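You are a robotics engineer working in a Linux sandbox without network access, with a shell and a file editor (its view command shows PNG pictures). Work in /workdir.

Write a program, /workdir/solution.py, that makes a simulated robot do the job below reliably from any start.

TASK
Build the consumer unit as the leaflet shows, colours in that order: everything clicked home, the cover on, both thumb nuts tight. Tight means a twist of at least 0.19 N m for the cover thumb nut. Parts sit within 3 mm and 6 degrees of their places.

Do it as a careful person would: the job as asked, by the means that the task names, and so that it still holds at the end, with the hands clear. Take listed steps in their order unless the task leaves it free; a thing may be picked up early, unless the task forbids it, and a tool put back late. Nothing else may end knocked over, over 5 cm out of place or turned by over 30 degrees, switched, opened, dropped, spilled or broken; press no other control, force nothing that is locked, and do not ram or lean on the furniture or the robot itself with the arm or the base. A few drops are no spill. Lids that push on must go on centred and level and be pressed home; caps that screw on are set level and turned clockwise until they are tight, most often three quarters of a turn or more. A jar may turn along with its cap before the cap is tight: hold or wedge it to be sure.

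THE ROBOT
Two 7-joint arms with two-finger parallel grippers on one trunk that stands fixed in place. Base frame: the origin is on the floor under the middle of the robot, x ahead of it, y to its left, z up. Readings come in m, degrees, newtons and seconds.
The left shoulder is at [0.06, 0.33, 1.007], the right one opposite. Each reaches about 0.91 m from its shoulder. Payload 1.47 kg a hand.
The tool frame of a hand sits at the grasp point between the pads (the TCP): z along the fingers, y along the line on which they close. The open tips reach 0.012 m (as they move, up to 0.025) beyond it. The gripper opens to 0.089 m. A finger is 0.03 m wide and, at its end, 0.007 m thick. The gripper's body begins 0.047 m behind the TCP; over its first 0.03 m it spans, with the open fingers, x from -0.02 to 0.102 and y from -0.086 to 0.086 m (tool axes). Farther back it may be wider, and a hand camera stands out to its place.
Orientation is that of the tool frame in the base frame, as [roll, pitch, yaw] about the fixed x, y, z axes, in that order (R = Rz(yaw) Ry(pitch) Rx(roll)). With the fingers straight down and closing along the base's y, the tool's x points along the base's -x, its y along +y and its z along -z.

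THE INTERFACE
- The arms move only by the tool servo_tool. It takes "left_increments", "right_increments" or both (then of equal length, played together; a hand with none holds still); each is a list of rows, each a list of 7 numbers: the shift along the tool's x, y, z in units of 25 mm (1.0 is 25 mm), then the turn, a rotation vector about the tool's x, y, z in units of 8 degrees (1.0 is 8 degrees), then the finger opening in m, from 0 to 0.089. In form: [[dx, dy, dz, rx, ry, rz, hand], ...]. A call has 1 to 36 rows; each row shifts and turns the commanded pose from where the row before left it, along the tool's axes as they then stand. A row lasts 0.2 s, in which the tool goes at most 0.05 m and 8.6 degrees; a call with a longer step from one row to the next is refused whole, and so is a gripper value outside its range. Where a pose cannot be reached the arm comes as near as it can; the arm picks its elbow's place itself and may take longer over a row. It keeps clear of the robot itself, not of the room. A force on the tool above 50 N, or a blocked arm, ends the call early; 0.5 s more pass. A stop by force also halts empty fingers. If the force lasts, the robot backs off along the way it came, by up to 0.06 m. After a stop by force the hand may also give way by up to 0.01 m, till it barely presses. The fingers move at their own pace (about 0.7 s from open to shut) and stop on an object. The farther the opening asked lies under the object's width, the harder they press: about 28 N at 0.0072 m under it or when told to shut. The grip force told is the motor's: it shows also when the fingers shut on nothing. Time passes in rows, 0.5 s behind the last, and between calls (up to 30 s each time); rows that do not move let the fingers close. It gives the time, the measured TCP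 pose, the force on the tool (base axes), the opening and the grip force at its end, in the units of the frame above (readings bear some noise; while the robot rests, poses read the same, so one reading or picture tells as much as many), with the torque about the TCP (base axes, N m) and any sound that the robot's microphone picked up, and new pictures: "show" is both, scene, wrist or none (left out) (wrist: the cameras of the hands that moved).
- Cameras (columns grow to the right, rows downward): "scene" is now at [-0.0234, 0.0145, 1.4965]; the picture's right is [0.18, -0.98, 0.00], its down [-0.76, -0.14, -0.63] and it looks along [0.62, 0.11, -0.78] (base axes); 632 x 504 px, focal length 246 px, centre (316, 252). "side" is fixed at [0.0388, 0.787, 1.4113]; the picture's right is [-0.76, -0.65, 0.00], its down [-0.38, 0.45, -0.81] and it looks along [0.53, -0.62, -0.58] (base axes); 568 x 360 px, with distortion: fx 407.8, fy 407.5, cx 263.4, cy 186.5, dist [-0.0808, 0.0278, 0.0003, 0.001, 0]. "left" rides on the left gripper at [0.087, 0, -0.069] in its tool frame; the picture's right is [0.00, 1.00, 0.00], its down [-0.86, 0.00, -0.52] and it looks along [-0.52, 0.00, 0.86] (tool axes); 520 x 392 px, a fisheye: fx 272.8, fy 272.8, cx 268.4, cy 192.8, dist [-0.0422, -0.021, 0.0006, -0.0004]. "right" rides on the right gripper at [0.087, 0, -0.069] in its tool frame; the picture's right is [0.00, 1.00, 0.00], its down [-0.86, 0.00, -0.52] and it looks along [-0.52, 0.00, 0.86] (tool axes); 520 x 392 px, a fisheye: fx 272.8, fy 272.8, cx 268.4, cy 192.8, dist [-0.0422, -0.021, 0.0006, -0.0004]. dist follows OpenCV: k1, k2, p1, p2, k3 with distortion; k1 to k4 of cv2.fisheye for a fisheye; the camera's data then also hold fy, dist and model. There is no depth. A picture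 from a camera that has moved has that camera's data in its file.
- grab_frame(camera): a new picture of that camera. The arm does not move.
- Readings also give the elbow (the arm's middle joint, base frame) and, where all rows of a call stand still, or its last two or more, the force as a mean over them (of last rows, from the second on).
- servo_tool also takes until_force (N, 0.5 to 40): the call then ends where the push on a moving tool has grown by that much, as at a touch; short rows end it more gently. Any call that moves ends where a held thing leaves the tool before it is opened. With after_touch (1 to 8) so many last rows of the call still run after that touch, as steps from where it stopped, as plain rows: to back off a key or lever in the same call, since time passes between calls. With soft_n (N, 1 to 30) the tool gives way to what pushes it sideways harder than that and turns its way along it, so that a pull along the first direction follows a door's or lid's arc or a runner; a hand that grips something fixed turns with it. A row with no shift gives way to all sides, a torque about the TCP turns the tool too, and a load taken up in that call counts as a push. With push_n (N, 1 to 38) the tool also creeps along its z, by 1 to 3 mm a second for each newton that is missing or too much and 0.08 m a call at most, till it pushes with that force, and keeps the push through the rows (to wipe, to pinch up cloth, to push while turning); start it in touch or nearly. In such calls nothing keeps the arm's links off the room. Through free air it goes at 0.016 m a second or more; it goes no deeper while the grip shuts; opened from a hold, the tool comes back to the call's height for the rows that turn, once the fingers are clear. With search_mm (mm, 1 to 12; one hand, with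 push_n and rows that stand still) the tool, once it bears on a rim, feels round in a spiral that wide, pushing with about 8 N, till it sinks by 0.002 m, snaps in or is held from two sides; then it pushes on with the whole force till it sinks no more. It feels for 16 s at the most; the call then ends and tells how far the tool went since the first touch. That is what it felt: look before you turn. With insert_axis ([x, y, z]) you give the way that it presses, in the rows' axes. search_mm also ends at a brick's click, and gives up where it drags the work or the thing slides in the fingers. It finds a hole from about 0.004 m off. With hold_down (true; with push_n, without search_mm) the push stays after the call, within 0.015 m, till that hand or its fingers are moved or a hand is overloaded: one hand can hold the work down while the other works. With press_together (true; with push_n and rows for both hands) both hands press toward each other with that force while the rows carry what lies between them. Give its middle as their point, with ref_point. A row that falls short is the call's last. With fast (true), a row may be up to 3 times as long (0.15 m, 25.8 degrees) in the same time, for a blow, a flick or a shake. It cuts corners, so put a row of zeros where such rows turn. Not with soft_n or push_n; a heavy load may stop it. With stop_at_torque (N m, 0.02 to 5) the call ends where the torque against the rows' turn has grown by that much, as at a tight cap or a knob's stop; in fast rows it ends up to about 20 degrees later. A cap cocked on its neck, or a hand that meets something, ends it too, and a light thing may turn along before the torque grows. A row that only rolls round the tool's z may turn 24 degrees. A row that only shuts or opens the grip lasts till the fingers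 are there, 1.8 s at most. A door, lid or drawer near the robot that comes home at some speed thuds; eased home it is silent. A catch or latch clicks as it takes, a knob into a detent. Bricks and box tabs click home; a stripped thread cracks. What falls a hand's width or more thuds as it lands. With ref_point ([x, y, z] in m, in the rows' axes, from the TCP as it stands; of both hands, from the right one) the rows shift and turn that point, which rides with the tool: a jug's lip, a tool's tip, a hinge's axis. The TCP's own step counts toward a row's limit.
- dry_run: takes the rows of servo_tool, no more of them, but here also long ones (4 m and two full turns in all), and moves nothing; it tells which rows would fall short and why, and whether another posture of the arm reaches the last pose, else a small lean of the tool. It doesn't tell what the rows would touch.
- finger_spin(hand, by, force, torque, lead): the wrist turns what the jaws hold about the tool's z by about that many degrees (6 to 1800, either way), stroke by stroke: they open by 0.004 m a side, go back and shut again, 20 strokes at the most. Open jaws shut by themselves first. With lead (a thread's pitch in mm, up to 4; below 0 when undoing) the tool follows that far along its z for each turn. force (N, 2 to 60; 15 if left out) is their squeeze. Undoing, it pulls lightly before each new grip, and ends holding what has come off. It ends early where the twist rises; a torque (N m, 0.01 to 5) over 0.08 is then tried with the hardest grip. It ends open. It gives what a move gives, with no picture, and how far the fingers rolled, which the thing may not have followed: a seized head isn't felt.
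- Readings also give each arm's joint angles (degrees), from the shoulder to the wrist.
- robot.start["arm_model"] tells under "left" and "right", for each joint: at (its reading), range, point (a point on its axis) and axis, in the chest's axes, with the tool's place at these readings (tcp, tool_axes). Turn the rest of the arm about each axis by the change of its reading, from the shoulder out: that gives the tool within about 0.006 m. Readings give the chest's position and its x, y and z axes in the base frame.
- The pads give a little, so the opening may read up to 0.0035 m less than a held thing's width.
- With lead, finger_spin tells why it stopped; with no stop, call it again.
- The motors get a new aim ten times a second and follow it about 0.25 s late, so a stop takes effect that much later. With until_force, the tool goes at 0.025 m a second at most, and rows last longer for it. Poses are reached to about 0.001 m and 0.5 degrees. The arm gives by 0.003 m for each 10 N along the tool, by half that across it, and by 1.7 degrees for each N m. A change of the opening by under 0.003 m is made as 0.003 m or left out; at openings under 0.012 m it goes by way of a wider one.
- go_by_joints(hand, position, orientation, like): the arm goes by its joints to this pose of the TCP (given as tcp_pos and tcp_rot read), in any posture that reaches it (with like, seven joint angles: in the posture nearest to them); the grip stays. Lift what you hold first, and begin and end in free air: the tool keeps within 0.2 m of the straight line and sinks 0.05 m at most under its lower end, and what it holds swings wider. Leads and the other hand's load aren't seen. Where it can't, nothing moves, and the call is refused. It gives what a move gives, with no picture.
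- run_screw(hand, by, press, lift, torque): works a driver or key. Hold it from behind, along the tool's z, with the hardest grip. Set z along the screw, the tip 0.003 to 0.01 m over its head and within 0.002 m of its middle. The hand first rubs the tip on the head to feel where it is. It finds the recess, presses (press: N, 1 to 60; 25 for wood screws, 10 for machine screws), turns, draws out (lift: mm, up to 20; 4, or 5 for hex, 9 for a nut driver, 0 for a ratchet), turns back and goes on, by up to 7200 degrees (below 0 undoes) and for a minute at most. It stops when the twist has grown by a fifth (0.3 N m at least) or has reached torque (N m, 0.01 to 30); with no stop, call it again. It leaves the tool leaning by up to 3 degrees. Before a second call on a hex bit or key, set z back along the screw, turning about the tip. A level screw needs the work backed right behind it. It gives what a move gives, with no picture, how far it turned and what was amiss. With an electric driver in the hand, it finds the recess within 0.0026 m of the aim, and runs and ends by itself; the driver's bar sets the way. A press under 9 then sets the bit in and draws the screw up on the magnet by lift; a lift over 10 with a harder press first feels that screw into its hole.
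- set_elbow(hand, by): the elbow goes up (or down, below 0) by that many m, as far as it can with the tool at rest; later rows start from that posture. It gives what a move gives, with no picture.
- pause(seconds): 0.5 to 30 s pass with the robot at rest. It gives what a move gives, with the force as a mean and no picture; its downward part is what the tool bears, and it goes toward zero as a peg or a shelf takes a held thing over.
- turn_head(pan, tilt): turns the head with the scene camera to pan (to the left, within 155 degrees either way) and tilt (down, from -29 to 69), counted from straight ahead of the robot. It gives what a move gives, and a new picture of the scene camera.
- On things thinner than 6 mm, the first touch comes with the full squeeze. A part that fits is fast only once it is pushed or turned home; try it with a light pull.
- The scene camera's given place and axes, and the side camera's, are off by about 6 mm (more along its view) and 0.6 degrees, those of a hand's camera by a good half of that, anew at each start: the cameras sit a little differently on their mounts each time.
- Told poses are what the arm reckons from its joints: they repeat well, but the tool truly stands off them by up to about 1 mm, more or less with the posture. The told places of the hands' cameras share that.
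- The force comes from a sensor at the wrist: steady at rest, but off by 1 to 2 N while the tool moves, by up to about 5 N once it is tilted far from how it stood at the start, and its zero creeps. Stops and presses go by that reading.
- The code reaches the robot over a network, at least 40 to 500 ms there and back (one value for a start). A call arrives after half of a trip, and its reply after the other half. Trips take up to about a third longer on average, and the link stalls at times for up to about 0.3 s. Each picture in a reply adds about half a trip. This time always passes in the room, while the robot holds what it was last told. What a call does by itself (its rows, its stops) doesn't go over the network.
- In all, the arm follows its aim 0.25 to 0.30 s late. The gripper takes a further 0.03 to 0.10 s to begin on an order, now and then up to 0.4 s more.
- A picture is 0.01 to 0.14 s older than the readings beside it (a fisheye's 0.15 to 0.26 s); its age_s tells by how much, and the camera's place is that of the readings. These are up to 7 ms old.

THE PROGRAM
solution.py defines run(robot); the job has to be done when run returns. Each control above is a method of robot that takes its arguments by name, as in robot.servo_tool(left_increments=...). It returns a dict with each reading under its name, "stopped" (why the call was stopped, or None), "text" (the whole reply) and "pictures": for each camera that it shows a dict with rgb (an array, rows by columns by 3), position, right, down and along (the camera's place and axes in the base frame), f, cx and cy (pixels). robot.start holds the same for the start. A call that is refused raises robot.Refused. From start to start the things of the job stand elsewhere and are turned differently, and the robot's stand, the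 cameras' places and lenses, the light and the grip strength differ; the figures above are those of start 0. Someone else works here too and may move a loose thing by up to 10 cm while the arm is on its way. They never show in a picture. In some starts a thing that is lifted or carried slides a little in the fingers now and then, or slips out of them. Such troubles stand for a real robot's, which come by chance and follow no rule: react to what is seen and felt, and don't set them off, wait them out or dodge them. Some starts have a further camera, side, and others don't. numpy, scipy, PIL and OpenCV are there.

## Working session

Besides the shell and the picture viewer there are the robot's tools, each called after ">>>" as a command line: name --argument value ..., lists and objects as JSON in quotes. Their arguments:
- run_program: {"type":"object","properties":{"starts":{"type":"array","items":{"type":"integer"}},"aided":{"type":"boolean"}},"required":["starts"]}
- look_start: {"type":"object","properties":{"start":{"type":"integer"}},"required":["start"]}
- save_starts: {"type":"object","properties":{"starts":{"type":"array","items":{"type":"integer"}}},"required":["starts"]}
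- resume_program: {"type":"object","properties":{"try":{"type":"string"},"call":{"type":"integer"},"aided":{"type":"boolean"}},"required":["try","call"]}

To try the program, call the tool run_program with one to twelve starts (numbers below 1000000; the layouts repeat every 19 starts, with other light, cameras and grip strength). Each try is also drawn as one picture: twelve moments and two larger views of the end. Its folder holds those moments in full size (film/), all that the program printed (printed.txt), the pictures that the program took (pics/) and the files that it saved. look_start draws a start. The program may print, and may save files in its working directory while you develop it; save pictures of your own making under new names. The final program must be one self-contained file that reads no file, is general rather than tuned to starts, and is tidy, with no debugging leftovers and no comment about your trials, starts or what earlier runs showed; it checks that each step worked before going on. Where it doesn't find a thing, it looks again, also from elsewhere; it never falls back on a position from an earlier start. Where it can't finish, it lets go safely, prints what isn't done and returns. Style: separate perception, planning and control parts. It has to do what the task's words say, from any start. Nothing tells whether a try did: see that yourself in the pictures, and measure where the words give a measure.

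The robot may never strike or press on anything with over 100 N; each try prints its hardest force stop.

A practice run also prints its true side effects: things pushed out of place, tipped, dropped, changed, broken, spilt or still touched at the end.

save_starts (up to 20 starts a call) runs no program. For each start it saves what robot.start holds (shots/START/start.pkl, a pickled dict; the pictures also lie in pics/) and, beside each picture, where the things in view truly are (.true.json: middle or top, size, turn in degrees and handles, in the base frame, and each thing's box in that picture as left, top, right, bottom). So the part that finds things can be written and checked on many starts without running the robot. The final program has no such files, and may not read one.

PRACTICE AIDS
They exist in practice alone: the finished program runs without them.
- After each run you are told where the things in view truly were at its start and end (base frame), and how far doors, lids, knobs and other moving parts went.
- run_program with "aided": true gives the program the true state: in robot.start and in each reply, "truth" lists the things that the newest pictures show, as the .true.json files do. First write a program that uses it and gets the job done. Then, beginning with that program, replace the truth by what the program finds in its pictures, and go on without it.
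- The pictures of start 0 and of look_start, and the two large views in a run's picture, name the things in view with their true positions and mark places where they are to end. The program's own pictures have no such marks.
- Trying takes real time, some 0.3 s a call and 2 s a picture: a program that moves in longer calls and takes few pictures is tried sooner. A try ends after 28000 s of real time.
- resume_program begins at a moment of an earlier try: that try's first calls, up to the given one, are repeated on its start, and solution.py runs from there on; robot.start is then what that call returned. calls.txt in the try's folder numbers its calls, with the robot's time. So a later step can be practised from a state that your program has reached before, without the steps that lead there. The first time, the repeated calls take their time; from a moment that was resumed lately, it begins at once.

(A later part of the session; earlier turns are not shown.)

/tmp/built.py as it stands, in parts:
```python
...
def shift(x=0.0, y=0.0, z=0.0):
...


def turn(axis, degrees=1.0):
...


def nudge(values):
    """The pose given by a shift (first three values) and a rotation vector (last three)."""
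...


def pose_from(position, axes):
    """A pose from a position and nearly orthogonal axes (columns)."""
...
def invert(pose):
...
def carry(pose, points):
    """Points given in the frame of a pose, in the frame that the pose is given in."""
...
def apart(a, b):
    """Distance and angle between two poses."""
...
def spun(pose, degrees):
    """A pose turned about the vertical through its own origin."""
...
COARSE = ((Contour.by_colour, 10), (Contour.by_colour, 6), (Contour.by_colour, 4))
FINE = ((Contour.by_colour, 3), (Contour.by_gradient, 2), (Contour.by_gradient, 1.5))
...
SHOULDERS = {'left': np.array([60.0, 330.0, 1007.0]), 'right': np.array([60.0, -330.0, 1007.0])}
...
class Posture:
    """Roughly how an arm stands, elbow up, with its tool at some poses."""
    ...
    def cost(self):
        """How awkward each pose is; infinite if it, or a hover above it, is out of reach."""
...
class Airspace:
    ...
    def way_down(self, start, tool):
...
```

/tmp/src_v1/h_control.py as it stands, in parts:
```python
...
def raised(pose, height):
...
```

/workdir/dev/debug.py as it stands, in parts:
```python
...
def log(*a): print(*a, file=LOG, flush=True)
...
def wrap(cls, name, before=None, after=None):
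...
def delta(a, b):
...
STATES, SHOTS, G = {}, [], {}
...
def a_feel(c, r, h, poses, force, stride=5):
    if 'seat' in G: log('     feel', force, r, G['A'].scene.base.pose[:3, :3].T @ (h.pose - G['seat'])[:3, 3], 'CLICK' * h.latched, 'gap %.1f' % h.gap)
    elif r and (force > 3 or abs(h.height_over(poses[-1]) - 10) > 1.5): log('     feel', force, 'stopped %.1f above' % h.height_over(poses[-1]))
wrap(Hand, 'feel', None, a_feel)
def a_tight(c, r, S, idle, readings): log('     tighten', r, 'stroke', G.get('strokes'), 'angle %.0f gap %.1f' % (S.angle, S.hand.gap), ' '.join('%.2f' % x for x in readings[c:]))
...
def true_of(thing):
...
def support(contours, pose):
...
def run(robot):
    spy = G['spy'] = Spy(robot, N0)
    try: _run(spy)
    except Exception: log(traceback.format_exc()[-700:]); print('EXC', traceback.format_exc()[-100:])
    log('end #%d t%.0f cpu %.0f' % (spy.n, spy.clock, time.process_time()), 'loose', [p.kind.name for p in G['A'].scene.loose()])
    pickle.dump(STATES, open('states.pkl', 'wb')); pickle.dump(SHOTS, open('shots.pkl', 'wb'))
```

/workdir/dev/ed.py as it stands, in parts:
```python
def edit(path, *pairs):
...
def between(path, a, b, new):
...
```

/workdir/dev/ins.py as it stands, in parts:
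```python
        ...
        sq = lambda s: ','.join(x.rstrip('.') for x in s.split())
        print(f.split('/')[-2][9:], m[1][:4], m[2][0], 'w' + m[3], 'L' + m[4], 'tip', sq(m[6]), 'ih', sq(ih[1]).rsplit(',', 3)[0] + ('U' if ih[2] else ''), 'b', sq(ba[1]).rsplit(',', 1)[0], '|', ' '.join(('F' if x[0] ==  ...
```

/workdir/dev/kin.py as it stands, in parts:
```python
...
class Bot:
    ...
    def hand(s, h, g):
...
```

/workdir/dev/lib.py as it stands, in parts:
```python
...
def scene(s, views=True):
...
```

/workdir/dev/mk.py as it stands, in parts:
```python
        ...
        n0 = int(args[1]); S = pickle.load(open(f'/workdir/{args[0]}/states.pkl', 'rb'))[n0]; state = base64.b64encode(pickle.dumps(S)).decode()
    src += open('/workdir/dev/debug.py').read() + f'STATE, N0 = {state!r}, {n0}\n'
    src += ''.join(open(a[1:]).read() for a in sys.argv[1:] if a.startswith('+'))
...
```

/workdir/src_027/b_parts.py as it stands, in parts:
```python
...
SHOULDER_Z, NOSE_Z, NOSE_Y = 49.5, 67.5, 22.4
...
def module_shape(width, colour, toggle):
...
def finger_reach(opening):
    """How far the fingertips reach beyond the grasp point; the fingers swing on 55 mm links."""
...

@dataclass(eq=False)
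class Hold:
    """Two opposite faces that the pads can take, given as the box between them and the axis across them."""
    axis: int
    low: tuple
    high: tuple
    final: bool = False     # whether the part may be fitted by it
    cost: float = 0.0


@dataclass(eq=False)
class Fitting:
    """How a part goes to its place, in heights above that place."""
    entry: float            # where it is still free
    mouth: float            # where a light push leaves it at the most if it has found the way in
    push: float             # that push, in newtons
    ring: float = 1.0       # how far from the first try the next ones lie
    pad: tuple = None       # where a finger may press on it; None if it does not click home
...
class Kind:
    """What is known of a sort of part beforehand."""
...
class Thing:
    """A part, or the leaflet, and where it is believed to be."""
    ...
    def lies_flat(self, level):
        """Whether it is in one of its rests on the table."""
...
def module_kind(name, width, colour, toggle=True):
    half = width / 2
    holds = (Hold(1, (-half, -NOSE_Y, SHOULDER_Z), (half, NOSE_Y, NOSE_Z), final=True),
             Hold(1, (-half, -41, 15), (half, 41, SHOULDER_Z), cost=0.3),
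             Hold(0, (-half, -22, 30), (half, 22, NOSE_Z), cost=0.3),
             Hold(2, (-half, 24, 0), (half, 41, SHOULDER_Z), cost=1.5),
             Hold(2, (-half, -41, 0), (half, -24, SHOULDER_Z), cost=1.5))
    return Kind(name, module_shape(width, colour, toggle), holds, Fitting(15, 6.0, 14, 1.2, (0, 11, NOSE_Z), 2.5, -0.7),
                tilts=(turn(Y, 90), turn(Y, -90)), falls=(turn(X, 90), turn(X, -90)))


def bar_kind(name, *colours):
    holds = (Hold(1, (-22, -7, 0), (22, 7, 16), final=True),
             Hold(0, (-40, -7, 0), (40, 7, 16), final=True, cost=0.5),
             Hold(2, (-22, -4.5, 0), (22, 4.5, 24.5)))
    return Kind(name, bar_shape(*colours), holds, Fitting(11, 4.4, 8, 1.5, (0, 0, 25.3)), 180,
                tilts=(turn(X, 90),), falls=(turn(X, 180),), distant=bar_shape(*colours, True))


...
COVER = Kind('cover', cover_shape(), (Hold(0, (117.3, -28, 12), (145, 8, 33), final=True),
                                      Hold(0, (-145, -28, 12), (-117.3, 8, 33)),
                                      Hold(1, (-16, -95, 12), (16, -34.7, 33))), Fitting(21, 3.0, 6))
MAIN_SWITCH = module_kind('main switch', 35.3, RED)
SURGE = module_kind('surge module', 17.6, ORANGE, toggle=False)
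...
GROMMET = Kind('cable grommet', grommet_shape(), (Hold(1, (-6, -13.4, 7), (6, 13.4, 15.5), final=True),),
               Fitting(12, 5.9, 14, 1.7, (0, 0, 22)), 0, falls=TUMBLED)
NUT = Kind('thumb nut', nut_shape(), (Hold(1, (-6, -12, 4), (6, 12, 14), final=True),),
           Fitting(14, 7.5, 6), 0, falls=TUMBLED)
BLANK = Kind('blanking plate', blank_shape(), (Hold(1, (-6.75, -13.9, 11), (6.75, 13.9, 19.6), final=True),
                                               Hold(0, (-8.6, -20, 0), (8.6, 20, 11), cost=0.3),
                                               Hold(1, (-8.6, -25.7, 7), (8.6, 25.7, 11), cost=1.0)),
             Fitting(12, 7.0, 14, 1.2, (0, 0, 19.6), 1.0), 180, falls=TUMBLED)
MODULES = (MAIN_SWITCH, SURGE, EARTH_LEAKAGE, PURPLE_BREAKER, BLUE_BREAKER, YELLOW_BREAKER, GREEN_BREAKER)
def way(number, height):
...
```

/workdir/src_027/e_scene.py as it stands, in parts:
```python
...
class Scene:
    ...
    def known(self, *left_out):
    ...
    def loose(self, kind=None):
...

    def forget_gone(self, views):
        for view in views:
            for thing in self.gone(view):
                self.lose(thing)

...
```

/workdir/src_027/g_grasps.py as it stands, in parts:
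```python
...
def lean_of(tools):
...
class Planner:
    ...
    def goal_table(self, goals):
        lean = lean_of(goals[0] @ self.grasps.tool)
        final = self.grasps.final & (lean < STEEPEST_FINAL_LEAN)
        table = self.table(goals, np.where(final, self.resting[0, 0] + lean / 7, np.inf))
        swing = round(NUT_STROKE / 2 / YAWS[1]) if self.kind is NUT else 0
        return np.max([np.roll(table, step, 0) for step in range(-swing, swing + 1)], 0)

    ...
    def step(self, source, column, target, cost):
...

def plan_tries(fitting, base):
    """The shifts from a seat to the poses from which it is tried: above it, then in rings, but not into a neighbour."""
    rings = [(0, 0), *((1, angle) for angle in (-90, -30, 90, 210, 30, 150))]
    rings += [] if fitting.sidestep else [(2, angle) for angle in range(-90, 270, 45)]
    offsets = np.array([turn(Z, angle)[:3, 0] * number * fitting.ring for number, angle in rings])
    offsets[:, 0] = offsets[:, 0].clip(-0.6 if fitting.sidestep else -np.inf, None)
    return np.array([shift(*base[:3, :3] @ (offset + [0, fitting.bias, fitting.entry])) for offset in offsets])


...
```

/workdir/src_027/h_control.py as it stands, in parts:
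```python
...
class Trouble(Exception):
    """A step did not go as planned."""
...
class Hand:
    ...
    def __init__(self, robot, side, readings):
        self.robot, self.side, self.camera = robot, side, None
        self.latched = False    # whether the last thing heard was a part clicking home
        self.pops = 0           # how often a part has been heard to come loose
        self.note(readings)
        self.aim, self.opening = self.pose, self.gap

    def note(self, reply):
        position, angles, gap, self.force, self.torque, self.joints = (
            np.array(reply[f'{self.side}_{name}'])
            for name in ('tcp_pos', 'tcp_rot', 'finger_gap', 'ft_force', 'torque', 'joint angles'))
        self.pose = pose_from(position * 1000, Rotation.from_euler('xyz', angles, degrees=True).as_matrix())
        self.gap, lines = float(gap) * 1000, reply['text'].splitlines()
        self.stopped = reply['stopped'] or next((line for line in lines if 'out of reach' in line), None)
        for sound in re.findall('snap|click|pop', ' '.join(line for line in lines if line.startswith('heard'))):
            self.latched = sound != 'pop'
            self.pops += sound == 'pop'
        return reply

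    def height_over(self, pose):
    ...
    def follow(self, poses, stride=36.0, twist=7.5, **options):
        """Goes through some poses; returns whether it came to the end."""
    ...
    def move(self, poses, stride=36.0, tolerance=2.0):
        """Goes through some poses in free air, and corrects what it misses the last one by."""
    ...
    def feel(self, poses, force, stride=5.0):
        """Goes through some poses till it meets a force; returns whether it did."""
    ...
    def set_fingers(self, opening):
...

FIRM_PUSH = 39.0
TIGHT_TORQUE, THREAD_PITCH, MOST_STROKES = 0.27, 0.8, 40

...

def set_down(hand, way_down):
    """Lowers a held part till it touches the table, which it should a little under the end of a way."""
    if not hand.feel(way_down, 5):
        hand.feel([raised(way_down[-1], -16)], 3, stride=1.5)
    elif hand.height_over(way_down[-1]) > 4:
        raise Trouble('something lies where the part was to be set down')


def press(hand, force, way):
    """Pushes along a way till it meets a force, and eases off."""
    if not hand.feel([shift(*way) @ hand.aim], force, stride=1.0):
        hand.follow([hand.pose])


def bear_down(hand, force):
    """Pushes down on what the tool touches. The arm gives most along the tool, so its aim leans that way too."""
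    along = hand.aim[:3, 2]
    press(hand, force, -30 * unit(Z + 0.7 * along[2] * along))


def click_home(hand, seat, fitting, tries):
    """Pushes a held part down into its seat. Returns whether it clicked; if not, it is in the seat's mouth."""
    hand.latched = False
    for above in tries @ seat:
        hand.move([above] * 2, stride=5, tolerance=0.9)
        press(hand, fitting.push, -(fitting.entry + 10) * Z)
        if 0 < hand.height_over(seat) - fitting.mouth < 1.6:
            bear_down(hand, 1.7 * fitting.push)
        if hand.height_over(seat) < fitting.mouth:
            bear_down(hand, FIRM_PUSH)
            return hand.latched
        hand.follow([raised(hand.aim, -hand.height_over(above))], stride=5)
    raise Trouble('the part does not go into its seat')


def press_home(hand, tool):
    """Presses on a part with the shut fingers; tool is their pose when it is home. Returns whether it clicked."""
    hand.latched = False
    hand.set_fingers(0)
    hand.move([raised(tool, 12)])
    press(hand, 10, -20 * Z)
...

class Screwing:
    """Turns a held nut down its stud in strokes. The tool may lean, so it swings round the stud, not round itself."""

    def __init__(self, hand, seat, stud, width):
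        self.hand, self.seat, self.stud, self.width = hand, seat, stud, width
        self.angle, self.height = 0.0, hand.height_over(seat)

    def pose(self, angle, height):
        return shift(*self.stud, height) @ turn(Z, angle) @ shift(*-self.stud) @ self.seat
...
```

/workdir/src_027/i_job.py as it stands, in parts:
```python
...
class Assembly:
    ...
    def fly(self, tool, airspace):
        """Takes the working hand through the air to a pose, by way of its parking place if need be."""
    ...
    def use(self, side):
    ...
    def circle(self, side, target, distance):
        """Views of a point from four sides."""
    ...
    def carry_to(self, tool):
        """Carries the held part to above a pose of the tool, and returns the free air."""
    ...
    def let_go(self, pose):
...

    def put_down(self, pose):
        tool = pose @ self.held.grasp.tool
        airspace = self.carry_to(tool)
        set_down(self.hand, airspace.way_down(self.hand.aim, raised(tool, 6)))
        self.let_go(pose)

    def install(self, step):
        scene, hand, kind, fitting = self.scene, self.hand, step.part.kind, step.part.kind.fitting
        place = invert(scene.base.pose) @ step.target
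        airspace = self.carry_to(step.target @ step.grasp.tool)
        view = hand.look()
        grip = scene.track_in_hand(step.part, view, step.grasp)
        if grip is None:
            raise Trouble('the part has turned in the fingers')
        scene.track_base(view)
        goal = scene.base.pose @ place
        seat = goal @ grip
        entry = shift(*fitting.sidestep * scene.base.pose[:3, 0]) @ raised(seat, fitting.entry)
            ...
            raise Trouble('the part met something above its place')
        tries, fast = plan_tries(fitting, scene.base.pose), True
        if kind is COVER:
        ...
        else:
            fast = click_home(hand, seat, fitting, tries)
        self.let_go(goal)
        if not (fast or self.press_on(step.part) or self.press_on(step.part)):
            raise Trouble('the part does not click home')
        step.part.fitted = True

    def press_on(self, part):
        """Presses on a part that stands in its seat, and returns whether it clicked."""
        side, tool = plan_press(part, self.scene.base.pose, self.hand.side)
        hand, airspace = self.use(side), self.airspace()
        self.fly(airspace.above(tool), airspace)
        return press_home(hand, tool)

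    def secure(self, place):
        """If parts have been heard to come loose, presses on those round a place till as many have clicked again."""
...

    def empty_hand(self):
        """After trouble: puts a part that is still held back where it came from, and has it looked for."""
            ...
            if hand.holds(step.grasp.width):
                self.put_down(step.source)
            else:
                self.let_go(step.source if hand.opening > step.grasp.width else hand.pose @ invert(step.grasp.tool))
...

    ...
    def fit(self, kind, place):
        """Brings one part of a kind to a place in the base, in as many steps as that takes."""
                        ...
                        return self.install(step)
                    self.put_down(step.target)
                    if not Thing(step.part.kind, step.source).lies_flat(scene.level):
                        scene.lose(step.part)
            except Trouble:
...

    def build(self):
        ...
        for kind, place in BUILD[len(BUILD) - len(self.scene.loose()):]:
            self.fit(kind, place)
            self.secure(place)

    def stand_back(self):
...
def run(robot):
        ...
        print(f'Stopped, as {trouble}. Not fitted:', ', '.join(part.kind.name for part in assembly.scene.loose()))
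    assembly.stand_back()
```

```bash
cd /workdir && cat > /tmp/e1.py <<'EOF'
exec(open('dev/ed.py').read())
between('b_parts.py', "@dataclass(eq=False)\nclass Fitting:", "@dataclass(eq=False)\nclass Kind:", '''@dataclass(eq=False)
class Fitting:
    """How a part goes to its place. Heights count from that place."""
    entry: float            # the height at which it is still free
    mouth: float            # the height at which a light push leaves it at the most if it has found the way in
    push: float             # that push, in newtons
    rings: tuple            # how far from the first try the next ones lie
    twists: tuple = (0,)    # the turns about the fingers with which each is tried
    bias: float = 0.0       # how far in y it is aimed from its place, to the side from which it slides in
    sidestep: float = 0.0   # how far it keeps from its neighbour on the left on its way down to the entry
    overhang: float = 0.0   # how far it reaches out from the fingers, if that is far
    top: float = None       # the height of the face on which it can be pressed; None if it does not click home
    straddle: float = 0.0   # the fingers' opening for pressing on that face
    steady: bool = False    # whether it may be let go before it has clicked


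''')
edit('b_parts.py',
"""    return Kind(name, module_shape(width, colour, toggle), holds, Fitting(15, 6.0, 14, 1.2, (0, 11, NOSE_Z), 2.5, -0.7),
""", """    fitting = Fitting(15, 6.0, 14, (1.2,), bias=-0.7, sidestep=2.5, top=NOSE_Z, straddle=34, steady=True)
    return Kind(name, module_shape(width, colour, toggle), holds, fitting,
""",
"Fitting(11, 4.4, 8, 1.5, (0, 0, 25.3)), 180,", "Fitting(11, 4.4, 8, (1.5, 3.0), top=25.3, steady=True), 180,",
"Hold(1, (-16, -95, 12), (16, -34.7, 33))), Fitting(21, 3.0, 6))", "Hold(1, (-16, -95, 12), (16, -34.7, 33))),\n             Fitting(25, 9.0, 6, (1.3,), twists=(0, -0.3, 0.3), overhang=250))",
"Fitting(12, 5.9, 14, 1.7, (0, 0, 22))", "Fitting(12, 5.9, 14, (1.7, 3.4), top=22)",
"Fitting(14, 7.5, 6)", "Fitting(14, 7.5, 6, (1.0, 2.0))",
"Fitting(12, 7.0, 14, 1.2, (0, 0, 19.6), 1.0)", "Fitting(12, 4.5, 7, (1.2,), bias=0.3, sidestep=1.0, top=19.6)")

between('g_grasps.py', "def plan_tries(", None, '''def plan_tries(fitting, base, seat):
    """The moves from a seat to the poses from which it is tried: above it, then in rings, but not into a neighbour."""
    offsets = np.array([np.zeros(3), *(radius * turn(Z, angle)[:3, 0] for radius in fitting.rings
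                                       for angle in (-90, -30, 90, 210, 30, 150, 0, 180)[:8 if radius > 1.9 else 6])])
    offsets[:, 0] = offsets[:, 0].clip(-0.6 if fitting.sidestep else -np.inf, None)
    return np.array([spun(shift(*base[:3, :3] @ (offset + [0, fitting.bias, fitting.entry])) @ seat, twist) @ invert(seat)
                     for offset in offsets for twist in fitting.twists])


def plan_press(part, base, busy_side):
    """The hand, and the pose of its fingers, with which a part that stands in its seat is best pressed."""
    fitting = part.kind.fitting
    top = pose_from(carry(part.pose, fitting.top * Z)[0], base[:3, :3])
    tools = [top @ turn(Z, yaw) @ turn(Y, 180 + lean) @ shift(z=-finger_reach(fitting.straddle))
             for yaw in ((0, 180) if fitting.straddle else (90, 270)) for lean in range(-30, 31, 10)]
    return min(itertools.product(SHOULDERS, tools),
               key=lambda press: Posture(*press).cost() + lean_of(press[1]) / 5 + (press[0] != busy_side))
''')
edit('g_grasps.py', "self.resting[0, 0] + lean / 7", "self.resting[0, 0] + lean / 5")

edit('h_control.py',
"""        self.latched = False    # whether the last thing heard was a part clicking home
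        self.pops = 0           # how often a part has been heard to come loose
""", """        self.snaps = self.pops = 0      # how often a part has been heard to click home, and to come loose
""",
"""        for sound in re.findall('snap|click|pop', ' '.join(line for line in lines if line.startswith('heard'))):
            self.latched = sound != 'pop'
            self.pops += sound == 'pop'
""", """        heard = ' '.join(line for line in lines if line.startswith('heard'))
        self.snaps += heard.count('snap') + heard.count('click')
        self.pops += heard.count('pop')
""",
"FIRM_PUSH = 39.0\n", "FIRM_PUSHES, GIVE_PER_NEWTON = (22.0, 30.0, 38.0), 0.3\n")
between('h_control.py', "def set_down(", "class Screwing:", '''def set_down(hand, way_down):
    """Lowers a held part till it touches, which it should a little under the end of a way. Returns how much too early."""
    if not hand.feel(way_down, 5):
        hand.feel([raised(way_down[-1], -16)], 3, stride=1.5)
    return hand.height_over(way_down[-1])


def press(hand, force, depth):
    """Pushes down till it meets a force or has sunk by some depth, and eases off."""
    if not hand.feel([raised(hand.aim, -depth - GIVE_PER_NEWTON * force)], force, stride=1.0):
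        hand.follow([hand.pose])


def press_till_click(hand, snaps):
    """Pushes down harder and harder till more than so many clicks have been heard; returns whether they were."""
    for force in FIRM_PUSHES:
        if hand.snaps == snaps:
            press(hand, force, 7)
    return hand.snaps > snaps


def click_home(hand, seat, fitting, tries):
    """Pushes a held part down into its seat. Returns whether it clicked; if not, it is in the seat's mouth."""
    for above in tries @ seat:
        hand.move([above] * 2, stride=5, tolerance=0.9)
        snaps, pops = hand.snaps, hand.pops
        press(hand, fitting.push, fitting.entry + 6)
        if hand.snaps == snaps and 0 < hand.height_over(seat) - fitting.mouth < 1.6:
            press(hand, 1.7 * fitting.push, 7)
        if hand.height_over(seat) < fitting.mouth or hand.snaps - snaps > hand.pops - pops:
            return press_till_click(hand, snaps)
        hand.follow([raised(hand.aim, -hand.height_over(above))], stride=5)
    raise Trouble('the part does not go into its seat')


def press_home(hand, tool):
    """Presses on a part with the fingertips; tool is their pose when it is home. Returns whether it clicked."""
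    snaps = hand.snaps
    hand.move([raised(tool, 12)])
    press(hand, 10, 17)
    return press_till_click(hand, snaps)


def lower_over(hand, seat, fitting, tries):
    """Lowers a held part over what it has to slip over, feeling round if it comes to rest too high or tilts the hand."""
    for above in tries @ seat:
        hand.move([above] * 2, stride=5, tolerance=0.7)
        hand.feel([raised(above, -fitting.entry - 8)], fitting.push, stride=1.5)
        if hand.height_over(seat) + fitting.overhang * np.radians(apart(hand.pose, above)[1]) < fitting.mouth:
            return
        hand.follow([raised(hand.aim, -hand.height_over(above))], stride=5)
    raise Trouble('the part does not go down to its place')


''')

edit('e_scene.py', "    def forget_gone(self, views):", '''    def confirm(self, views, part):
        """Refits a part in all six ways, and returns whether it lies as it was believed to."""
        start, corners = part.pose, part.kind.shape.corners

        def apply(values):
            part.pose = start @ nudge(values)

        share, _ = support(fit(part, views, self.known(part), apply, [2, 2, 10, 4, 4, 1], COARSE * 2 + FINE), part.pose)
        if share > 0.6 and np.linalg.norm(carry(part.pose, corners) - carry(start, corners), axis=1).max() < 7:
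            part.pose = start
        return part.pose is start

    def forget_gone(self, views):''')

between('i_job.py', "    def put_down(self, pose):", "    def install(self, step):", '''    def put_down(self, pose, slack=22):
        """Sets the held part down. If it touches too early, it has slid in the fingers or, beyond some slack, met something."""
        part, tool = self.held.part, pose @ self.held.grasp.tool
        airspace = self.carry_to(tool)
        early = set_down(self.hand, airspace.way_down(self.hand.aim, raised(tool, 6)))
        if early > slack:
            raise Trouble('something lies where the part was to be set down')
        self.let_go(pose)
        return early < 4

''')
edit('i_job.py',
"plan_tries(fitting, scene.base.pose), True", "plan_tries(fitting, scene.base.pose, seat), True",
"""        self.let_go(goal)
        if not (fast or self.press_on(step.part) or self.press_on(step.part)):
            raise Trouble('the part does not click home')
""", """        if fast or fitting.steady:
            self.let_go(goal)
        if not (fast or fitting.steady and (self.press_on(step.part) or self.press_on(step.part))):
            raise Trouble('the part does not click home')
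        if kind is COVER and not scene.confirm(self.circle(hand.side, step.part.centre, 270), step.part):
            raise Trouble('the cover does not lie flat on the base')
""",
"""        hand, airspace = self.use(side), self.airspace()
        self.fly(airspace.above(tool), airspace)
        return press_home(hand, tool)
""", """        hand, airspace = self.use(side), self.airspace(part.kind.fitting.straddle)
        self.fly(airspace.above(tool), airspace)
        hand.set_fingers(part.kind.fitting.straddle)
        return press_home(hand, tool)
""",
"                self.put_down(step.source)\n", "                self.put_down(step.source, slack=np.inf)\n",
"""                    self.put_down(step.target)
                    if not Thing(step.part.kind, step.source).lies_flat(scene.level):
""", """                    if not (self.put_down(step.target) and Thing(step.part.kind, step.source).lies_flat(scene.level)):
""",
"""            self.fit(kind, place)
            self.secure(place)
""", """            unlatched = self.unlatched()
            self.fit(kind, place)
            self.secure(place, unlatched)
""",
"""    assembly.stand_back()""", """    assembly.stand_back()
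    if assembly.unlatched():
        print(f'{assembly.unlatched()} of the fitted parts came loose and were not heard to click home again.')""")
between('i_job.py', "    def secure(self, place):", "    def empty_hand(self):", '''    def unlatched(self):
        """How many of the fitted parts have been heard to come loose, and not to click home again."""
        clicking = [part for part in self.scene.parts if part.fitted and part.kind.fitting.top]
        return max(len(clicking) - sum(hand.snaps - hand.pops for hand in self.hands.values()), 0)

    def secure(self, place, unlatched):
        """Presses on the row of parts, the nearest to a place first, while more than so many are unlatched."""
        row = [part for part in self.scene.parts if part.fitted and part.kind in (*MODULES, BLANK)]
        for part in sorted(row, key=lambda part: apart(part.pose, self.scene.base.pose @ place)[0]):
            if self.unlatched() > unlatched:
                with contextlib.suppress(Trouble):
                    self.press_on(part)

''')
edit('/workdir/dev/debug.py',
"""    if 'seat' in G: log('     feel', force, r, G['A'].scene.base.pose[:3, :3].T @ (h.pose - G['seat'])[:3, 3], 'CLICK' * h.latched, 'gap %.1f' % h.gap)""",
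"""    if 'seat' in G: log('     feel', force, r, G['A'].scene.base.pose[:3, :3].T @ (h.pose - G['seat'])[:3, 3], 'CLICK' * (h.snaps > c), 'gap %.1f' % h.gap, 'tilt %.1f' % apart(h.pose, poses[-1])[1], 'F', h.force)""",
"wrap(Hand, 'feel', None, a_feel)", "wrap(Hand, 'feel', lambda h, *a, **k: h.snaps, a_feel)\nwrap(Scene, 'confirm', lambda s, v, p: p.pose, lambda c, r, s, v, p: log('   confirm #%d' % G['spy'].n, r, np.round(G['support'], 2), delta(c, p.pose), *true_of(p)))",
"'loose', [p.kind.name for p in G['A'].scene.loose()])", "'loose', [p.kind.name for p in G['A'].scene.loose()], 'unlatched', G['A'].unlatched())")
EOF
python /tmp/e1.py && python dev/mk.py && sed -i "s/('F' if x\[0\] == '39.0' else '')/('F' if float(x[0]) > 20 else '')/" dev/ins.py && awk 'length > 125 {print FILENAME": "FNR": "length}' src/*.py
```

```text
src/d_search.py: 260: 130
src/f_planning.py: 95: 127
src/i_job.py: 112: 129
src/i_job.py: 165: 128
```

```bash
cd /workdir && cat > /tmp/e2.py <<'EOF'
exec(open('dev/ed.py').read())
edit('i_job.py',
"""        if fast or fitting.steady:
            self.let_go(goal)
        if not (fast or fitting.steady and (self.press_on(step.part) or self.press_on(step.part))):
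            raise Trouble('the part does not click home')
""", """        if not (home or fitting.steady):
            raise Trouble('the part does not click home')
        self.let_go(goal)
        if not (home or self.press_on(step.part) or self.press_on(step.part)):
            raise Trouble('the part does not click home when it is pressed')
""", "tries, fast = ", "tries, home = ", "fast = click_home", "home = click_home")
EOF
python /tmp/e2.py && python dev/mk.py && export OMP_NUM_THREADS=1 OPENBLAS_NUM_THREADS=1 && (timeout 500 python dev/plan_all.py 50 15 16 > /tmp/p1.txt 2>&1 & timeout 500 python dev/plan_all.py 50 17 18 > /tmp/p2.txt 2>&1; wait); cat /tmp/p1.txt /tmp/p2.txt | cut -c1-200; rm -rf src_028; cp -r src src_028
```

```text
layout 15 steps 26 time 51
layout 16 steps 25 time 54
layout 17 steps 26 time 58
layout 18 steps 29 time 43
```

>>> run_program --starts '[72,73,74,75,76,77,78,79,80]' --aided true

```text
start 72: the program ran to its end; ended at 1265 s after 635 calls; force stops 0; side effects: none; picture: runs/028_start72/film.png
truly, at the start (base frame, m): consumer unit cover middle [0.651, 0.473, 0.761], turned -19.0 degrees; main switch module middle [0.782, -0.151, 0.758], turned -114.0 degrees; surge module middle [0.713, -0.372, 0.749], turned 63.0 degrees; earth leakage module middle [0.529, -0.358, 0.758], turned 140.0 degrees; purple breaker middle [0.642, -0.183, 0.778], turned -98.0 degrees; purple breaker middle [0.527, -0.137, 0.778], turned -106.0 degrees; blue breaker middle [0.807, -0.229, 0.778], turned -107.0 degrees; yellow breaker middle [0.675, -0.276, 0.778], turned -84.0 degrees; green breaker middle [0.642, -0.117, 0.778], turned -82.0 degrees; green breaker middle [0.499, -0.186, 0.778], turned -93.0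 degrees; neutral bar middle [0.531, 0.183, 0.747], turned -166.0 degrees; earth bar middle [0.548, 0.028, 0.747], turned -71.0 degrees; cable grommet middle [0.589, -0.231, 0.751], turned -177.0 degrees; cable grommet middle [0.481, -0.047, 0.751], turned -51.0 degrees; blanking plate middle [0.902, -0.216, 0.75], turned -5.0 degrees; cover thumb nut middle [0.535, 0.246, 0.747], turned 44.0 degrees
truly, at the end (base frame, m): consumer unit cover middle [0.651, 0.473, 0.761], turned -19.0 degrees; main switch module middle [0.782, -0.151, 0.758], turned -114.0 degrees; surge module middle [0.713, -0.372, 0.749], turned 63.0 degrees; earth leakage module middle [0.529, -0.358, 0.758], turned 140.0 degrees; purple breaker middle [0.642, -0.183, 0.778], turned -98.0 degrees; purple breaker middle [0.527, -0.137, 0.778], turned -106.0 degrees; blue breaker middle [0.807, -0.229, 0.778], turned -107.0 degrees; yellow breaker middle [0.675, -0.276, 0.778], turned -84.0 degrees; green breaker middle [0.642, -0.117, 0.778], turned -82.0 degrees; green breaker middle [0.499, -0.186, 0.778], turned -93.0 degrees; neutral bar middle [0.757, 0.163, 0.76], turned 90.0 degrees; earth bar middle [0.757, 0.057, 0.761], turned 90.0 degrees; cable grommet middle [0.62, 0.045, 0.752], turned 153.0 degrees; cable grommet middle [0.62, 0.115, 0.752], turned -51.0 degrees; blanking plate middle [0.902, -0.216, 0.75], turned -5.0 degrees; cover thumb nut middle [0.535, 0.246, 0.747], turned 44.0 degrees
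Stopped, as the earth bar could not be brought to its place. Not fitted: earth bar, main switch, surge module, earth leakage module, purple breaker, purple breaker, blue breaker, yellow breaker, green breaker, green breaker, cover, thumb nut, thumb nut, blanking plate, blanking plate

start 73: the program ran to its end; ended at 2203 s after 941 calls; force stops 0; side effects: none; picture: runs/028_start73/film.png
truly, at the start (base frame, m): consumer unit cover middle [0.617, 0.517, 0.761], turned -121.0 degrees; main switch module middle [0.829, -0.045, 0.758], turned -61.0 degrees; surge module middle [0.684, -0.377, 0.749], turned -59.0 degrees; earth leakage module middle [0.871, -0.166, 0.758], turned 96.0 degrees; purple breaker middle [0.604, -0.149, 0.778], turned -88.0 degrees; purple breaker middle [0.489, -0.048, 0.778], turned -79.0 degrees; blue breaker middle [0.747, -0.128, 0.778], turned -92.0 degrees; yellow breaker middle [0.64, -0.207, 0.778], turned -116.0 degrees; green breaker middle [0.623, -0.083, 0.778], turned -107.0 degrees; green breaker middle [0.495, -0.111, 0.778], turned -100.0 degrees; neutral bar middle [0.448, 0.182, 0.747], turned -17.0 degrees; earth bar middle [0.476, 0.041, 0.747], turned -122.0 degrees; cable grommet middle [0.766, 0.067, 0.751], turned -9.0 degrees; cable grommet middle [0.449, -0.241, 0.751], turned -62.0 degrees; blanking plate middle [0.696, -0.277, 0.75], turned -55.0 degrees; cover thumb nut middle [0.508, 0.125, 0.747], turned -73.0 degrees
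truly, at the end (base frame, m): consumer unit cover middle [0.645, 0.135, 0.788], turned -90.0 degrees; main switch module middle [0.633, 0.234, 0.793], turned -90.0 degrees; surge module middle [0.633, 0.207, 0.788], turned -90.0 degrees; earth leakage module middle [0.633, 0.18, 0.793], turned -90.0 degrees; purple breaker middle [0.633, 0.136, 0.793], turned -90.0 degrees; purple breaker middle [0.633, 0.153, 0.793], turned -90.0 degrees; blue breaker middle [0.633, 0.117, 0.793], turned -90.0 degrees; yellow breaker middle [0.633, 0.099, 0.793], turned -90.0 degrees; green breaker middle [0.633, 0.063, 0.793], turned -90.0 degrees; green breaker middle [0.633, 0.081, 0.793], turned -90.0 degrees; neutral bar middle [0.707, 0.213, 0.76], turned -90.0 degrees; earth bar middle [0.707, 0.107, 0.76], turned 90.0 degrees; cable grommet middle [0.57, 0.095, 0.752], turned 6.0 degrees; cable grommet middle [0.57, 0.165, 0.752], turned -61.0 degrees; blanking plate middle [0.633, 0.045, 0.811], turned 90.0 degrees; cover thumb nut middle [0.573, 0.255, 0.816], turned -91.0 degrees

start 74: the program ran to its end; ended at 1390 s after 631 calls; force stops 0; side effects: none; picture: runs/028_start74/film.png
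truly, at the start (base frame, m): consumer unit cover middle [0.655, 0.423, 0.761], turned 70.0 degrees; main switch module middle [0.779, -0.154, 0.758], turned 86.0 degrees; surge module middle [0.555, -0.433, 0.749], turned 167.0 degrees; earth leakage module middle [0.708, -0.45, 0.758], turned -18.0 degrees; purple breaker middle [0.654, -0.253, 0.778], turned -99.0 degrees; purple breaker middle [0.515, -0.195, 0.778], turned -96.0 degrees; blue breaker middle [0.798, -0.27, 0.778], turned -111.0 degrees; yellow breaker middle [0.658, -0.331, 0.778], turned -94.0 degrees; green breaker middle [0.614, -0.157, 0.778], turned -121.0 degrees; green breaker middle [0.509, -0.237, 0.778], turned -87.0 degrees; neutral bar middle [0.509, 0.069, 0.752], turned -88.0 degrees; earth bar middle [0.466, -0.014, 0.747], turned 87.0 degrees; cable grommet middle [0.565, 0.154, 0.751], turned 96.0 degrees; cable grommet middle [0.561, 0.018, 0.751], turned -71.0 degrees; blanking plate middle [0.56, -0.32, 0.75], turned 100.0 degrees; cover thumb nut middle [0.552, 0.093, 0.747], turned 10.0 degrees
truly, at the end (base frame, m): consumer unit cover middle [0.655, 0.423, 0.761], turned 70.0 degrees; main switch module middle [0.779, -0.154, 0.758], turned 86.0 degrees; surge module middle [0.555, -0.433, 0.749], turned 167.0 degrees; earth leakage module middle [0.708, -0.45, 0.758], turned -18.0 degrees; purple breaker middle [0.654, -0.253, 0.778], turned -99.0 degrees; purple breaker middle [0.515, -0.195, 0.778], turned -96.0 degrees; blue breaker middle [0.798, -0.27, 0.778], turned -111.0 degrees; yellow breaker middle [0.658, -0.331, 0.778], turned -94.0 degrees; green breaker middle [0.614, -0.157, 0.778], turned -121.0 degrees; green breaker middle [0.509, -0.237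, 0.778], turned -87.0 degrees; neutral bar middle [0.757, 0.113, 0.76], turned -90.0 degrees; earth bar middle [0.757, 0.007, 0.761], turned 90.0 degrees; cable grommet middle [0.62, -0.005, 0.752], turned 96.0 degrees; cable grommet middle [0.62, 0.065, 0.752], turned -73.0 degrees; blanking plate middle [0.56, -0.32, 0.75], turned 100.0 degrees; cover thumb nut middle [0.552, 0.093, 0.747], turned 10.0 degrees
Stopped, as the earth bar could not be brought to its place. Not fitted: earth bar, main switch, surge module, earth leakage module, purple breaker, purple breaker, blue breaker, yellow breaker, green breaker, green breaker, cover, thumb nut, thumb nut, blanking plate, blanking plate

start 75: the program ran to its end; ended at 3139 s after 1498 calls; force stops 0; side effects: none; picture: runs/028_start75/film.png
truly, at the start (base frame, m): consumer unit cover middle [0.645, 0.537, 0.761], turned 174.0 degrees; main switch module middle [0.616, -0.293, 0.758], turned -126.0 degrees; surge module middle [0.476, -0.305, 0.749], turned -178.0 degrees; earth leakage module middle [0.768, -0.31, 0.758], turned -123.0 degrees; purple breaker middle [0.649, -0.095, 0.778], turned -66.0 degrees; purple breaker middle [0.512, -0.023, 0.778], turned -125.0 degrees; blue breaker middle [0.738, -0.034, 0.778], turned -102.0 degrees; yellow breaker middle [0.583, -0.187, 0.778], turned -57.0 degrees; green breaker middle [0.621, -0.026, 0.778], turned -94.0 degrees; green breaker middle [0.499, -0.097, 0.778], turned -89.0 degrees; neutral bar middle [0.483, 0.076, 0.747], turned 106.0 degrees; earth bar middle [0.569, 0.15, 0.747], turned -61.0 degrees; cable grommet middle [0.535, 0.272, 0.751], turned -24.0 degrees; cable grommet middle [0.824, 0.308,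 0.751], turned 68.0 degrees; blanking plate middle [0.467, -0.177, 0.75], turned 121.0 degrees; cover thumb nut middle [0.547, 0.059, 0.747], turned -62.0 degrees
truly, at the end (base frame, m): consumer unit cover middle [0.695, 0.185, 0.788], turned -90.0 degrees; main switch module middle [0.683, 0.284, 0.793], turned -90.0 degrees; surge module middle [0.683, 0.257, 0.788], turned -90.0 degrees; earth leakage module middle [0.683, 0.23, 0.793], turned -90.0 degrees; purple breaker middle [0.683, 0.185, 0.793], turned -90.0 degrees; purple breaker middle [0.683, 0.203, 0.793], turned -90.0 degrees; blue breaker middle [0.683, 0.167, 0.793], turned -90.0 degrees; yellow breaker middle [0.683, 0.15, 0.793], turned -90.0 degrees; green breaker middle [0.683, 0.114, 0.793], turned -90.0 degrees; green breaker middle [0.684, 0.132, 0.793], turned -90.0 degrees; neutral bar middle [0.757, 0.263, 0.76], turned -90.0 degrees; earth bar middle [0.757, 0.157, 0.76], turned -90.0 degrees; cable grommet middle [0.62, 0.215, 0.752], turned -24.0 degrees; cable grommet middle [0.62, 0.145, 0.752], turned 68.0 degrees; blanking plate middle [0.683, 0.095, 0.811], turned -90.0 degrees; cover thumb nut middle [0.623, 0.305, 0.816], turned -82.0 degrees

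start 76: the program ran to its end; ended at 3617 s after 1482 calls; force stops 0; side effects: none; picture: runs/028_start76/film.png
truly, at the start (base frame, m): consumer unit cover middle [0.676, 0.468, 0.761], turned -16.0 degrees; main switch module middle [0.856, -0.231, 0.758], turned 140.0 degrees; surge module middle [0.746, -0.321, 0.749], turned -78.0 degrees; earth leakage module middle [0.598, -0.272, 0.758], turned -102.0 degrees; purple breaker middle [0.654, -0.14, 0.778], turned -91.0 degrees; purple breaker middle [0.598, -0.038, 0.778], turned -103.0 degrees; blue breaker middle [0.769, -0.136, 0.778], turned -99.0 degrees; yellow breaker middle [0.705, -0.194, 0.778], turned -99.0 degrees; green breaker middle [0.585, -0.102, 0.778], turned -95.0 degrees; green breaker middle [0.535, -0.146, 0.778], turned -89.0 degrees; neutral bar middle [0.558, 0.076, 0.747], turned -169.0 degrees; earth bar middle [0.524, 0.243, 0.747], turned -156.0 degrees; cable grommet middle [0.51, -0.212, 0.751], turned -174.0 degrees; cable grommet middle [0.502, 0.157, 0.751], turned 69.0 degrees; blanking plate middle [0.649, -0.352, 0.75], turned 117.0 degrees; cover thumb nut middle [0.458, 0.388, 0.747], turned 21.0 degrees
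truly, at the end (base frame, m): consumer unit cover middle [0.695, 0.134, 0.788], turned -90.0 degrees; main switch module middle [0.683, 0.234, 0.793], turned -90.0 degrees; surge module middle [0.683, 0.207, 0.788], turned -90.0 degrees; earth leakage module middle [0.683, 0.18, 0.793], turned -90.0 degrees; purple breaker middle [0.683, 0.134, 0.793], turned -90.0 degrees; purple breaker middle [0.683, 0.153, 0.793], turned -90.0 degrees; blue breaker middle [0.683, 0.117, 0.793], turned -90.0 degrees; yellow breaker middle [0.683, 0.098, 0.793], turned -90.0 degrees; green breaker middle [0.683, 0.063, 0.793], turned -90.0 degrees; green breaker middle [0.683, 0.081, 0.793], turned -90.0 degrees; neutral bar middle [0.757, 0.213, 0.76], turned -90.0 degrees; earth bar middle [0.757, 0.107, 0.76], turned 90.0 degrees; cable grommet middle [0.62, 0.095, 0.752], turned 141.0 degrees; cable grommet middle [0.62, 0.165, 0.752], turned 69.0 degrees; blanking plate middle [0.684, 0.044, 0.811], turned 91.0 degrees; cover thumb nut middle [0.623, 0.255, 0.816], turned -12.0 degrees
Stopped, as the blanking plate could not be brought to its place. Not fitted: blanking plate

start 77: the program ran to its end; ended at 1530 s after 663 calls; force stops 0; side effects: none; picture: runs/028_start77/film.png
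truly, at the start (base frame, m): consumer unit cover middle [0.638, 0.415, 0.761], turned -82.0 degrees; main switch module middle [0.822, -0.086, 0.778], turned 155.0 degrees; surge module middle [0.836, -0.312, 0.749], turned -57.0 degrees; earth leakage module middle [0.631, -0.409, 0.758], turned 79.0 degrees; purple breaker middle [0.639, -0.232, 0.778], turned -100.0 degrees; purple breaker middle [0.522, -0.194, 0.778], turned -74.0 degrees; blue breaker middle [0.808, -0.198, 0.778], turned -109.0 degrees; yellow breaker middle [0.699, -0.286, 0.778], turned -97.0 degrees; green breaker middle [0.645, -0.189, 0.778], turned -93.0 degrees; green breaker middle [0.585, -0.281, 0.778], turned -87.0 degrees; neutral bar middle [0.51, -0.018, 0.747], turned -76.0 degrees; earth bar middle [0.707, -0.142, 0.747], turned -168.0 degrees; cable grommet middle [0.721, -0.211, 0.751], turned -102.0 degrees; cable grommet middle [0.749, -0.348, 0.751], turned -109.0 degrees; blanking plate middle [0.742, -0.432, 0.75], turned -39.0 degrees; cover thumb nut middle [0.469, 0.067, 0.747], turned 131.0 degrees
truly, at the end (base frame, m): consumer unit cover middle [0.638, 0.415, 0.761], turned -82.0 degrees; main switch module middle [0.822, -0.086, 0.778], turned 155.0 degrees; surge module middle [0.836, -0.312, 0.749], turned -57.0 degrees; earth leakage module middle [0.631, -0.409, 0.758], turned 79.0 degrees; purple breaker middle [0.639, -0.232, 0.778], turned -100.0 degrees; purple breaker middle [0.522, -0.194, 0.778], turned -74.0 degrees; blue breaker middle [0.808, -0.198, 0.778], turned -109.0 degrees; yellow breaker middle [0.699, -0.286, 0.778], turned -97.0 degrees; green breaker middle [0.539, 0.0, 0.778], turned -180.0 degrees; green breaker middle [0.585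, -0.281, 0.778], turned -87.0 degrees; neutral bar middle [0.757, 0.113, 0.76], turned -90.0 degrees; earth bar middle [0.757, 0.007, 0.761], turned 90.0 degrees; cable grommet middle [0.62, -0.005, 0.752], turned -132.0 degrees; cable grommet middle [0.62, 0.065, 0.752], turned -4.0 degrees; blanking plate middle [0.742, -0.432, 0.75], turned -39.0 degrees; cover thumb nut middle [0.469, 0.067, 0.747], turned 131.0 degrees
Stopped, as the earth bar could not be brought to its place. Not fitted: earth bar, main switch, surge module, earth leakage module, purple breaker, purple breaker, blue breaker, yellow breaker, green breaker, green breaker, cover, thumb nut, thumb nut, blanking plate, blanking plate

start 78: the program ran to its end; ended at 2333 s after 1129 calls; force stops 0; side effects: none; picture: runs/028_start78/film.png
truly, at the start (base frame, m): consumer unit cover middle [0.667, 0.457, 0.761], turned 179.0 degrees; main switch module middle [0.774, -0.162, 0.758], turned -179.0 degrees; surge module middle [0.713, -0.355, 0.749], turned 2.0 degrees; earth leakage module middle [0.831, -0.416, 0.758], turned -113.0 degrees; purple breaker middle [0.636, -0.233, 0.778], turned -86.0 degrees; purple breaker middle [0.513, -0.189, 0.778], turned -68.0 degrees; blue breaker middle [0.763, -0.23, 0.778], turned -93.0 degrees; yellow breaker middle [0.716, -0.282, 0.778], turned -90.0 degrees; green breaker middle [0.614, -0.173, 0.778], turned -108.0 degrees; green breaker middle [0.526, -0.24, 0.778], turned -90.0 degrees; neutral bar middle [0.518, 0.086, 0.747], turned 169.0 degrees; earth bar middle [0.503, -0.056, 0.747], turned -9.0 degrees; cable grommet middle [0.588, 0.2, 0.751], turned -145.0 degrees; cable grommet middle [0.507,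 -0.36, 0.751], turned 148.0 degrees; blanking plate middle [0.497, -0.299, 0.75], turned -116.0 degrees; cover thumb nut middle [0.781, 0.28, 0.747], turned -99.0 degrees
truly, at the end (base frame, m): consumer unit cover middle [0.695, 0.035, 0.788], turned -90.0 degrees; main switch module middle [0.683, 0.134, 0.793], turned -90.0 degrees; surge module middle [0.683, 0.106, 0.789], turned -90.0 degrees; earth leakage module middle [0.683, 0.08, 0.793], turned -90.0 degrees; purple breaker middle [0.683, 0.053, 0.793], turned -90.0 degrees; purple breaker middle [0.683, 0.035, 0.793], turned -90.0 degrees; blue breaker middle [0.683, 0.017, 0.793], turned -90.0 degrees; yellow breaker middle [0.683, -0.001, 0.793], turned -90.0 degrees; green breaker middle [0.683, -0.036, 0.793], turned -89.0 degrees; green breaker middle [0.683, -0.019, 0.793], turned -90.0 degrees; neutral bar middle [0.757, 0.113, 0.76], turned 90.0 degrees; earth bar middle [0.757, 0.007, 0.76], turned 90.0 degrees; cable grommet middle [0.62, 0.065, 0.752], turned -86.0 degrees; cable grommet middle [0.62, -0.005, 0.752], turned 146.0 degrees; blanking plate middle [0.684, -0.073, 0.811], turned 90.0 degrees; cover thumb nut middle [0.761, -0.085, 0.816], turned -56.0 degrees

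start 79: the program ran to its end; ended at 1980 s after 915 calls; force stops 0; side effects: none; picture: runs/028_start79/film.png
truly, at the start (base frame, m): consumer unit cover middle [0.67, 0.416, 0.761], turned 5.0 degrees; main switch module middle [0.817, 0.009, 0.778], turned -12.0 degrees; surge module middle [0.605, -0.36, 0.749], turned 156.0 degrees; earth leakage module middle [0.467, -0.304, 0.758], turned 80.0 degrees; purple breaker middle [0.629, -0.184, 0.778], turned -101.0 degrees; purple breaker middle [0.541, -0.14, 0.778], turned -92.0 degrees; blue breaker middle [0.806, -0.171, 0.778], turned -102.0 degrees; yellow breaker middle [0.662, -0.241, 0.778], turned -113.0 degrees; green breaker middle [0.706, -0.126, 0.778], turned -78.0 degrees; green breaker middle [0.521, -0.204, 0.778], turned -85.0 degrees; neutral bar middle [0.484, 0.229, 0.747], turned -69.0 degrees; earth bar middle [0.781, 0.262, 0.747], turned -17.0 degrees; cable grommet middle [0.534, -0.094, 0.751], turned -158.0 degrees; cable grommet middle [0.532, 0.155, 0.751], turned -77.0 degrees; blanking plate middle [0.786, -0.343, 0.75], turned 42.0 degrees; cover thumb nut middle [0.525, 0.076, 0.747], turned 116.0 degrees
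truly, at the end (base frame, m): consumer unit cover middle [0.695, 0.084, 0.788], turned -90.0 degrees; main switch module middle [0.683, 0.184, 0.793], turned -90.0 degrees; surge module middle [0.683, 0.156, 0.788], turned -90.0 degrees; earth leakage module middle [0.683, 0.13, 0.793], turned -90.0 degrees; purple breaker middle [0.683, 0.085, 0.793], turned -90.0 degrees; purple breaker middle [0.683, 0.103, 0.793], turned -90.0 degrees; blue breaker middle [0.683, 0.067, 0.793], turned -90.0 degrees; yellow breaker middle [0.683, 0.049, 0.793], turned -90.0 degrees; green breaker middle [0.683, 0.013, 0.793], turned -90.0 degrees; green breaker middle [0.683, 0.031, 0.793], turned -90.0 degrees; neutral bar middle [0.757, 0.163, 0.76], turned 90.0 degrees; earth bar middle [0.757, 0.057, 0.76], turned 90.0 degrees; cable grommet middle [0.62, 0.045, 0.752], turned -68.0 degrees; cable grommet middle [0.62, 0.115, 0.752], turned -78.0 degrees; blanking plate middle [0.683, -0.024, 0.811], turned 90.0 degrees; cover thumb nut middle [0.761, -0.035, 0.816], turned 179.0 degrees

start 80: the program ran to its end; ended at 2658 s after 1149 calls; force stops 0; side effects: none; picture: runs/028_start80/film.png
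truly, at the start (base frame, m): consumer unit cover middle [0.609, 0.296, 0.761], turned -148.0 degrees; main switch module middle [0.735, -0.228, 0.758], turned -23.0 degrees; surge module middle [0.533, -0.171, 0.774], turned 15.0 degrees; earth leakage module middle [0.673, -0.457, 0.758], turned 81.0 degrees; purple breaker middle [0.589, -0.316, 0.778], turned -88.0 degrees; purple breaker middle [0.449, -0.169, 0.778], turned -95.0 degrees; blue breaker middle [0.722, -0.343, 0.778], turned -57.0 degrees; yellow breaker middle [0.579, -0.377, 0.778], turned -102.0 degrees; green breaker middle [0.595, -0.241, 0.778], turned -85.0 degrees; green breaker middle [0.492, -0.264, 0.778], turned -94.0 degrees; neutral bar middle [0.525, -0.007, 0.747], turned 110.0 degrees; earth bar middle [0.441, 0.081, 0.747], turned -59.0 degrees; cable grommet middle [0.769, -0.075, 0.751], turned 132.0 degrees; cable grommet middle [0.779, -0.143, 0.751], turned -88.0 degrees; blanking plate middle [0.487, -0.397, 0.75], turned -172.0 degrees; cover thumb nut middle [0.426, -0.097, 0.747], turned 149.0 degrees
truly, at the end (base frame, m): consumer unit cover middle [0.646, -0.014, 0.788], turned -90.0 degrees; main switch module middle [0.633, 0.084, 0.793], turned -90.0 degrees; surge module middle [0.633, 0.057, 0.789], turned -90.0 degrees; earth leakage module middle [0.633, 0.03, 0.793], turned -90.0 degrees; purple breaker middle [0.633, 0.003, 0.793], turned -90.0 degrees; purple breaker middle [0.633, -0.015, 0.793], turned -90.0 degrees; blue breaker middle [0.633, -0.033, 0.793], turned -90.0 degrees; yellow breaker middle [0.633, -0.051, 0.793], turned -90.0 degrees; green breaker middle [0.633, -0.068, 0.793], turned -90.0 degrees; green breaker middle [0.633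, -0.086, 0.793], turned -90.0 degrees; neutral bar middle [0.707, 0.063, 0.76], turned 90.0 degrees; earth bar middle [0.707, -0.043, 0.76], turned 90.0 degrees; cable grommet middle [0.57, -0.055, 0.752], turned 118.0 degrees; cable grommet middle [0.57, 0.015, 0.752], turned -103.0 degrees; blanking plate middle [0.634, -0.104, 0.811], turned -90.0 degrees; cover thumb nut middle [0.711, -0.135, 0.816], turned 87.0 degrees
```

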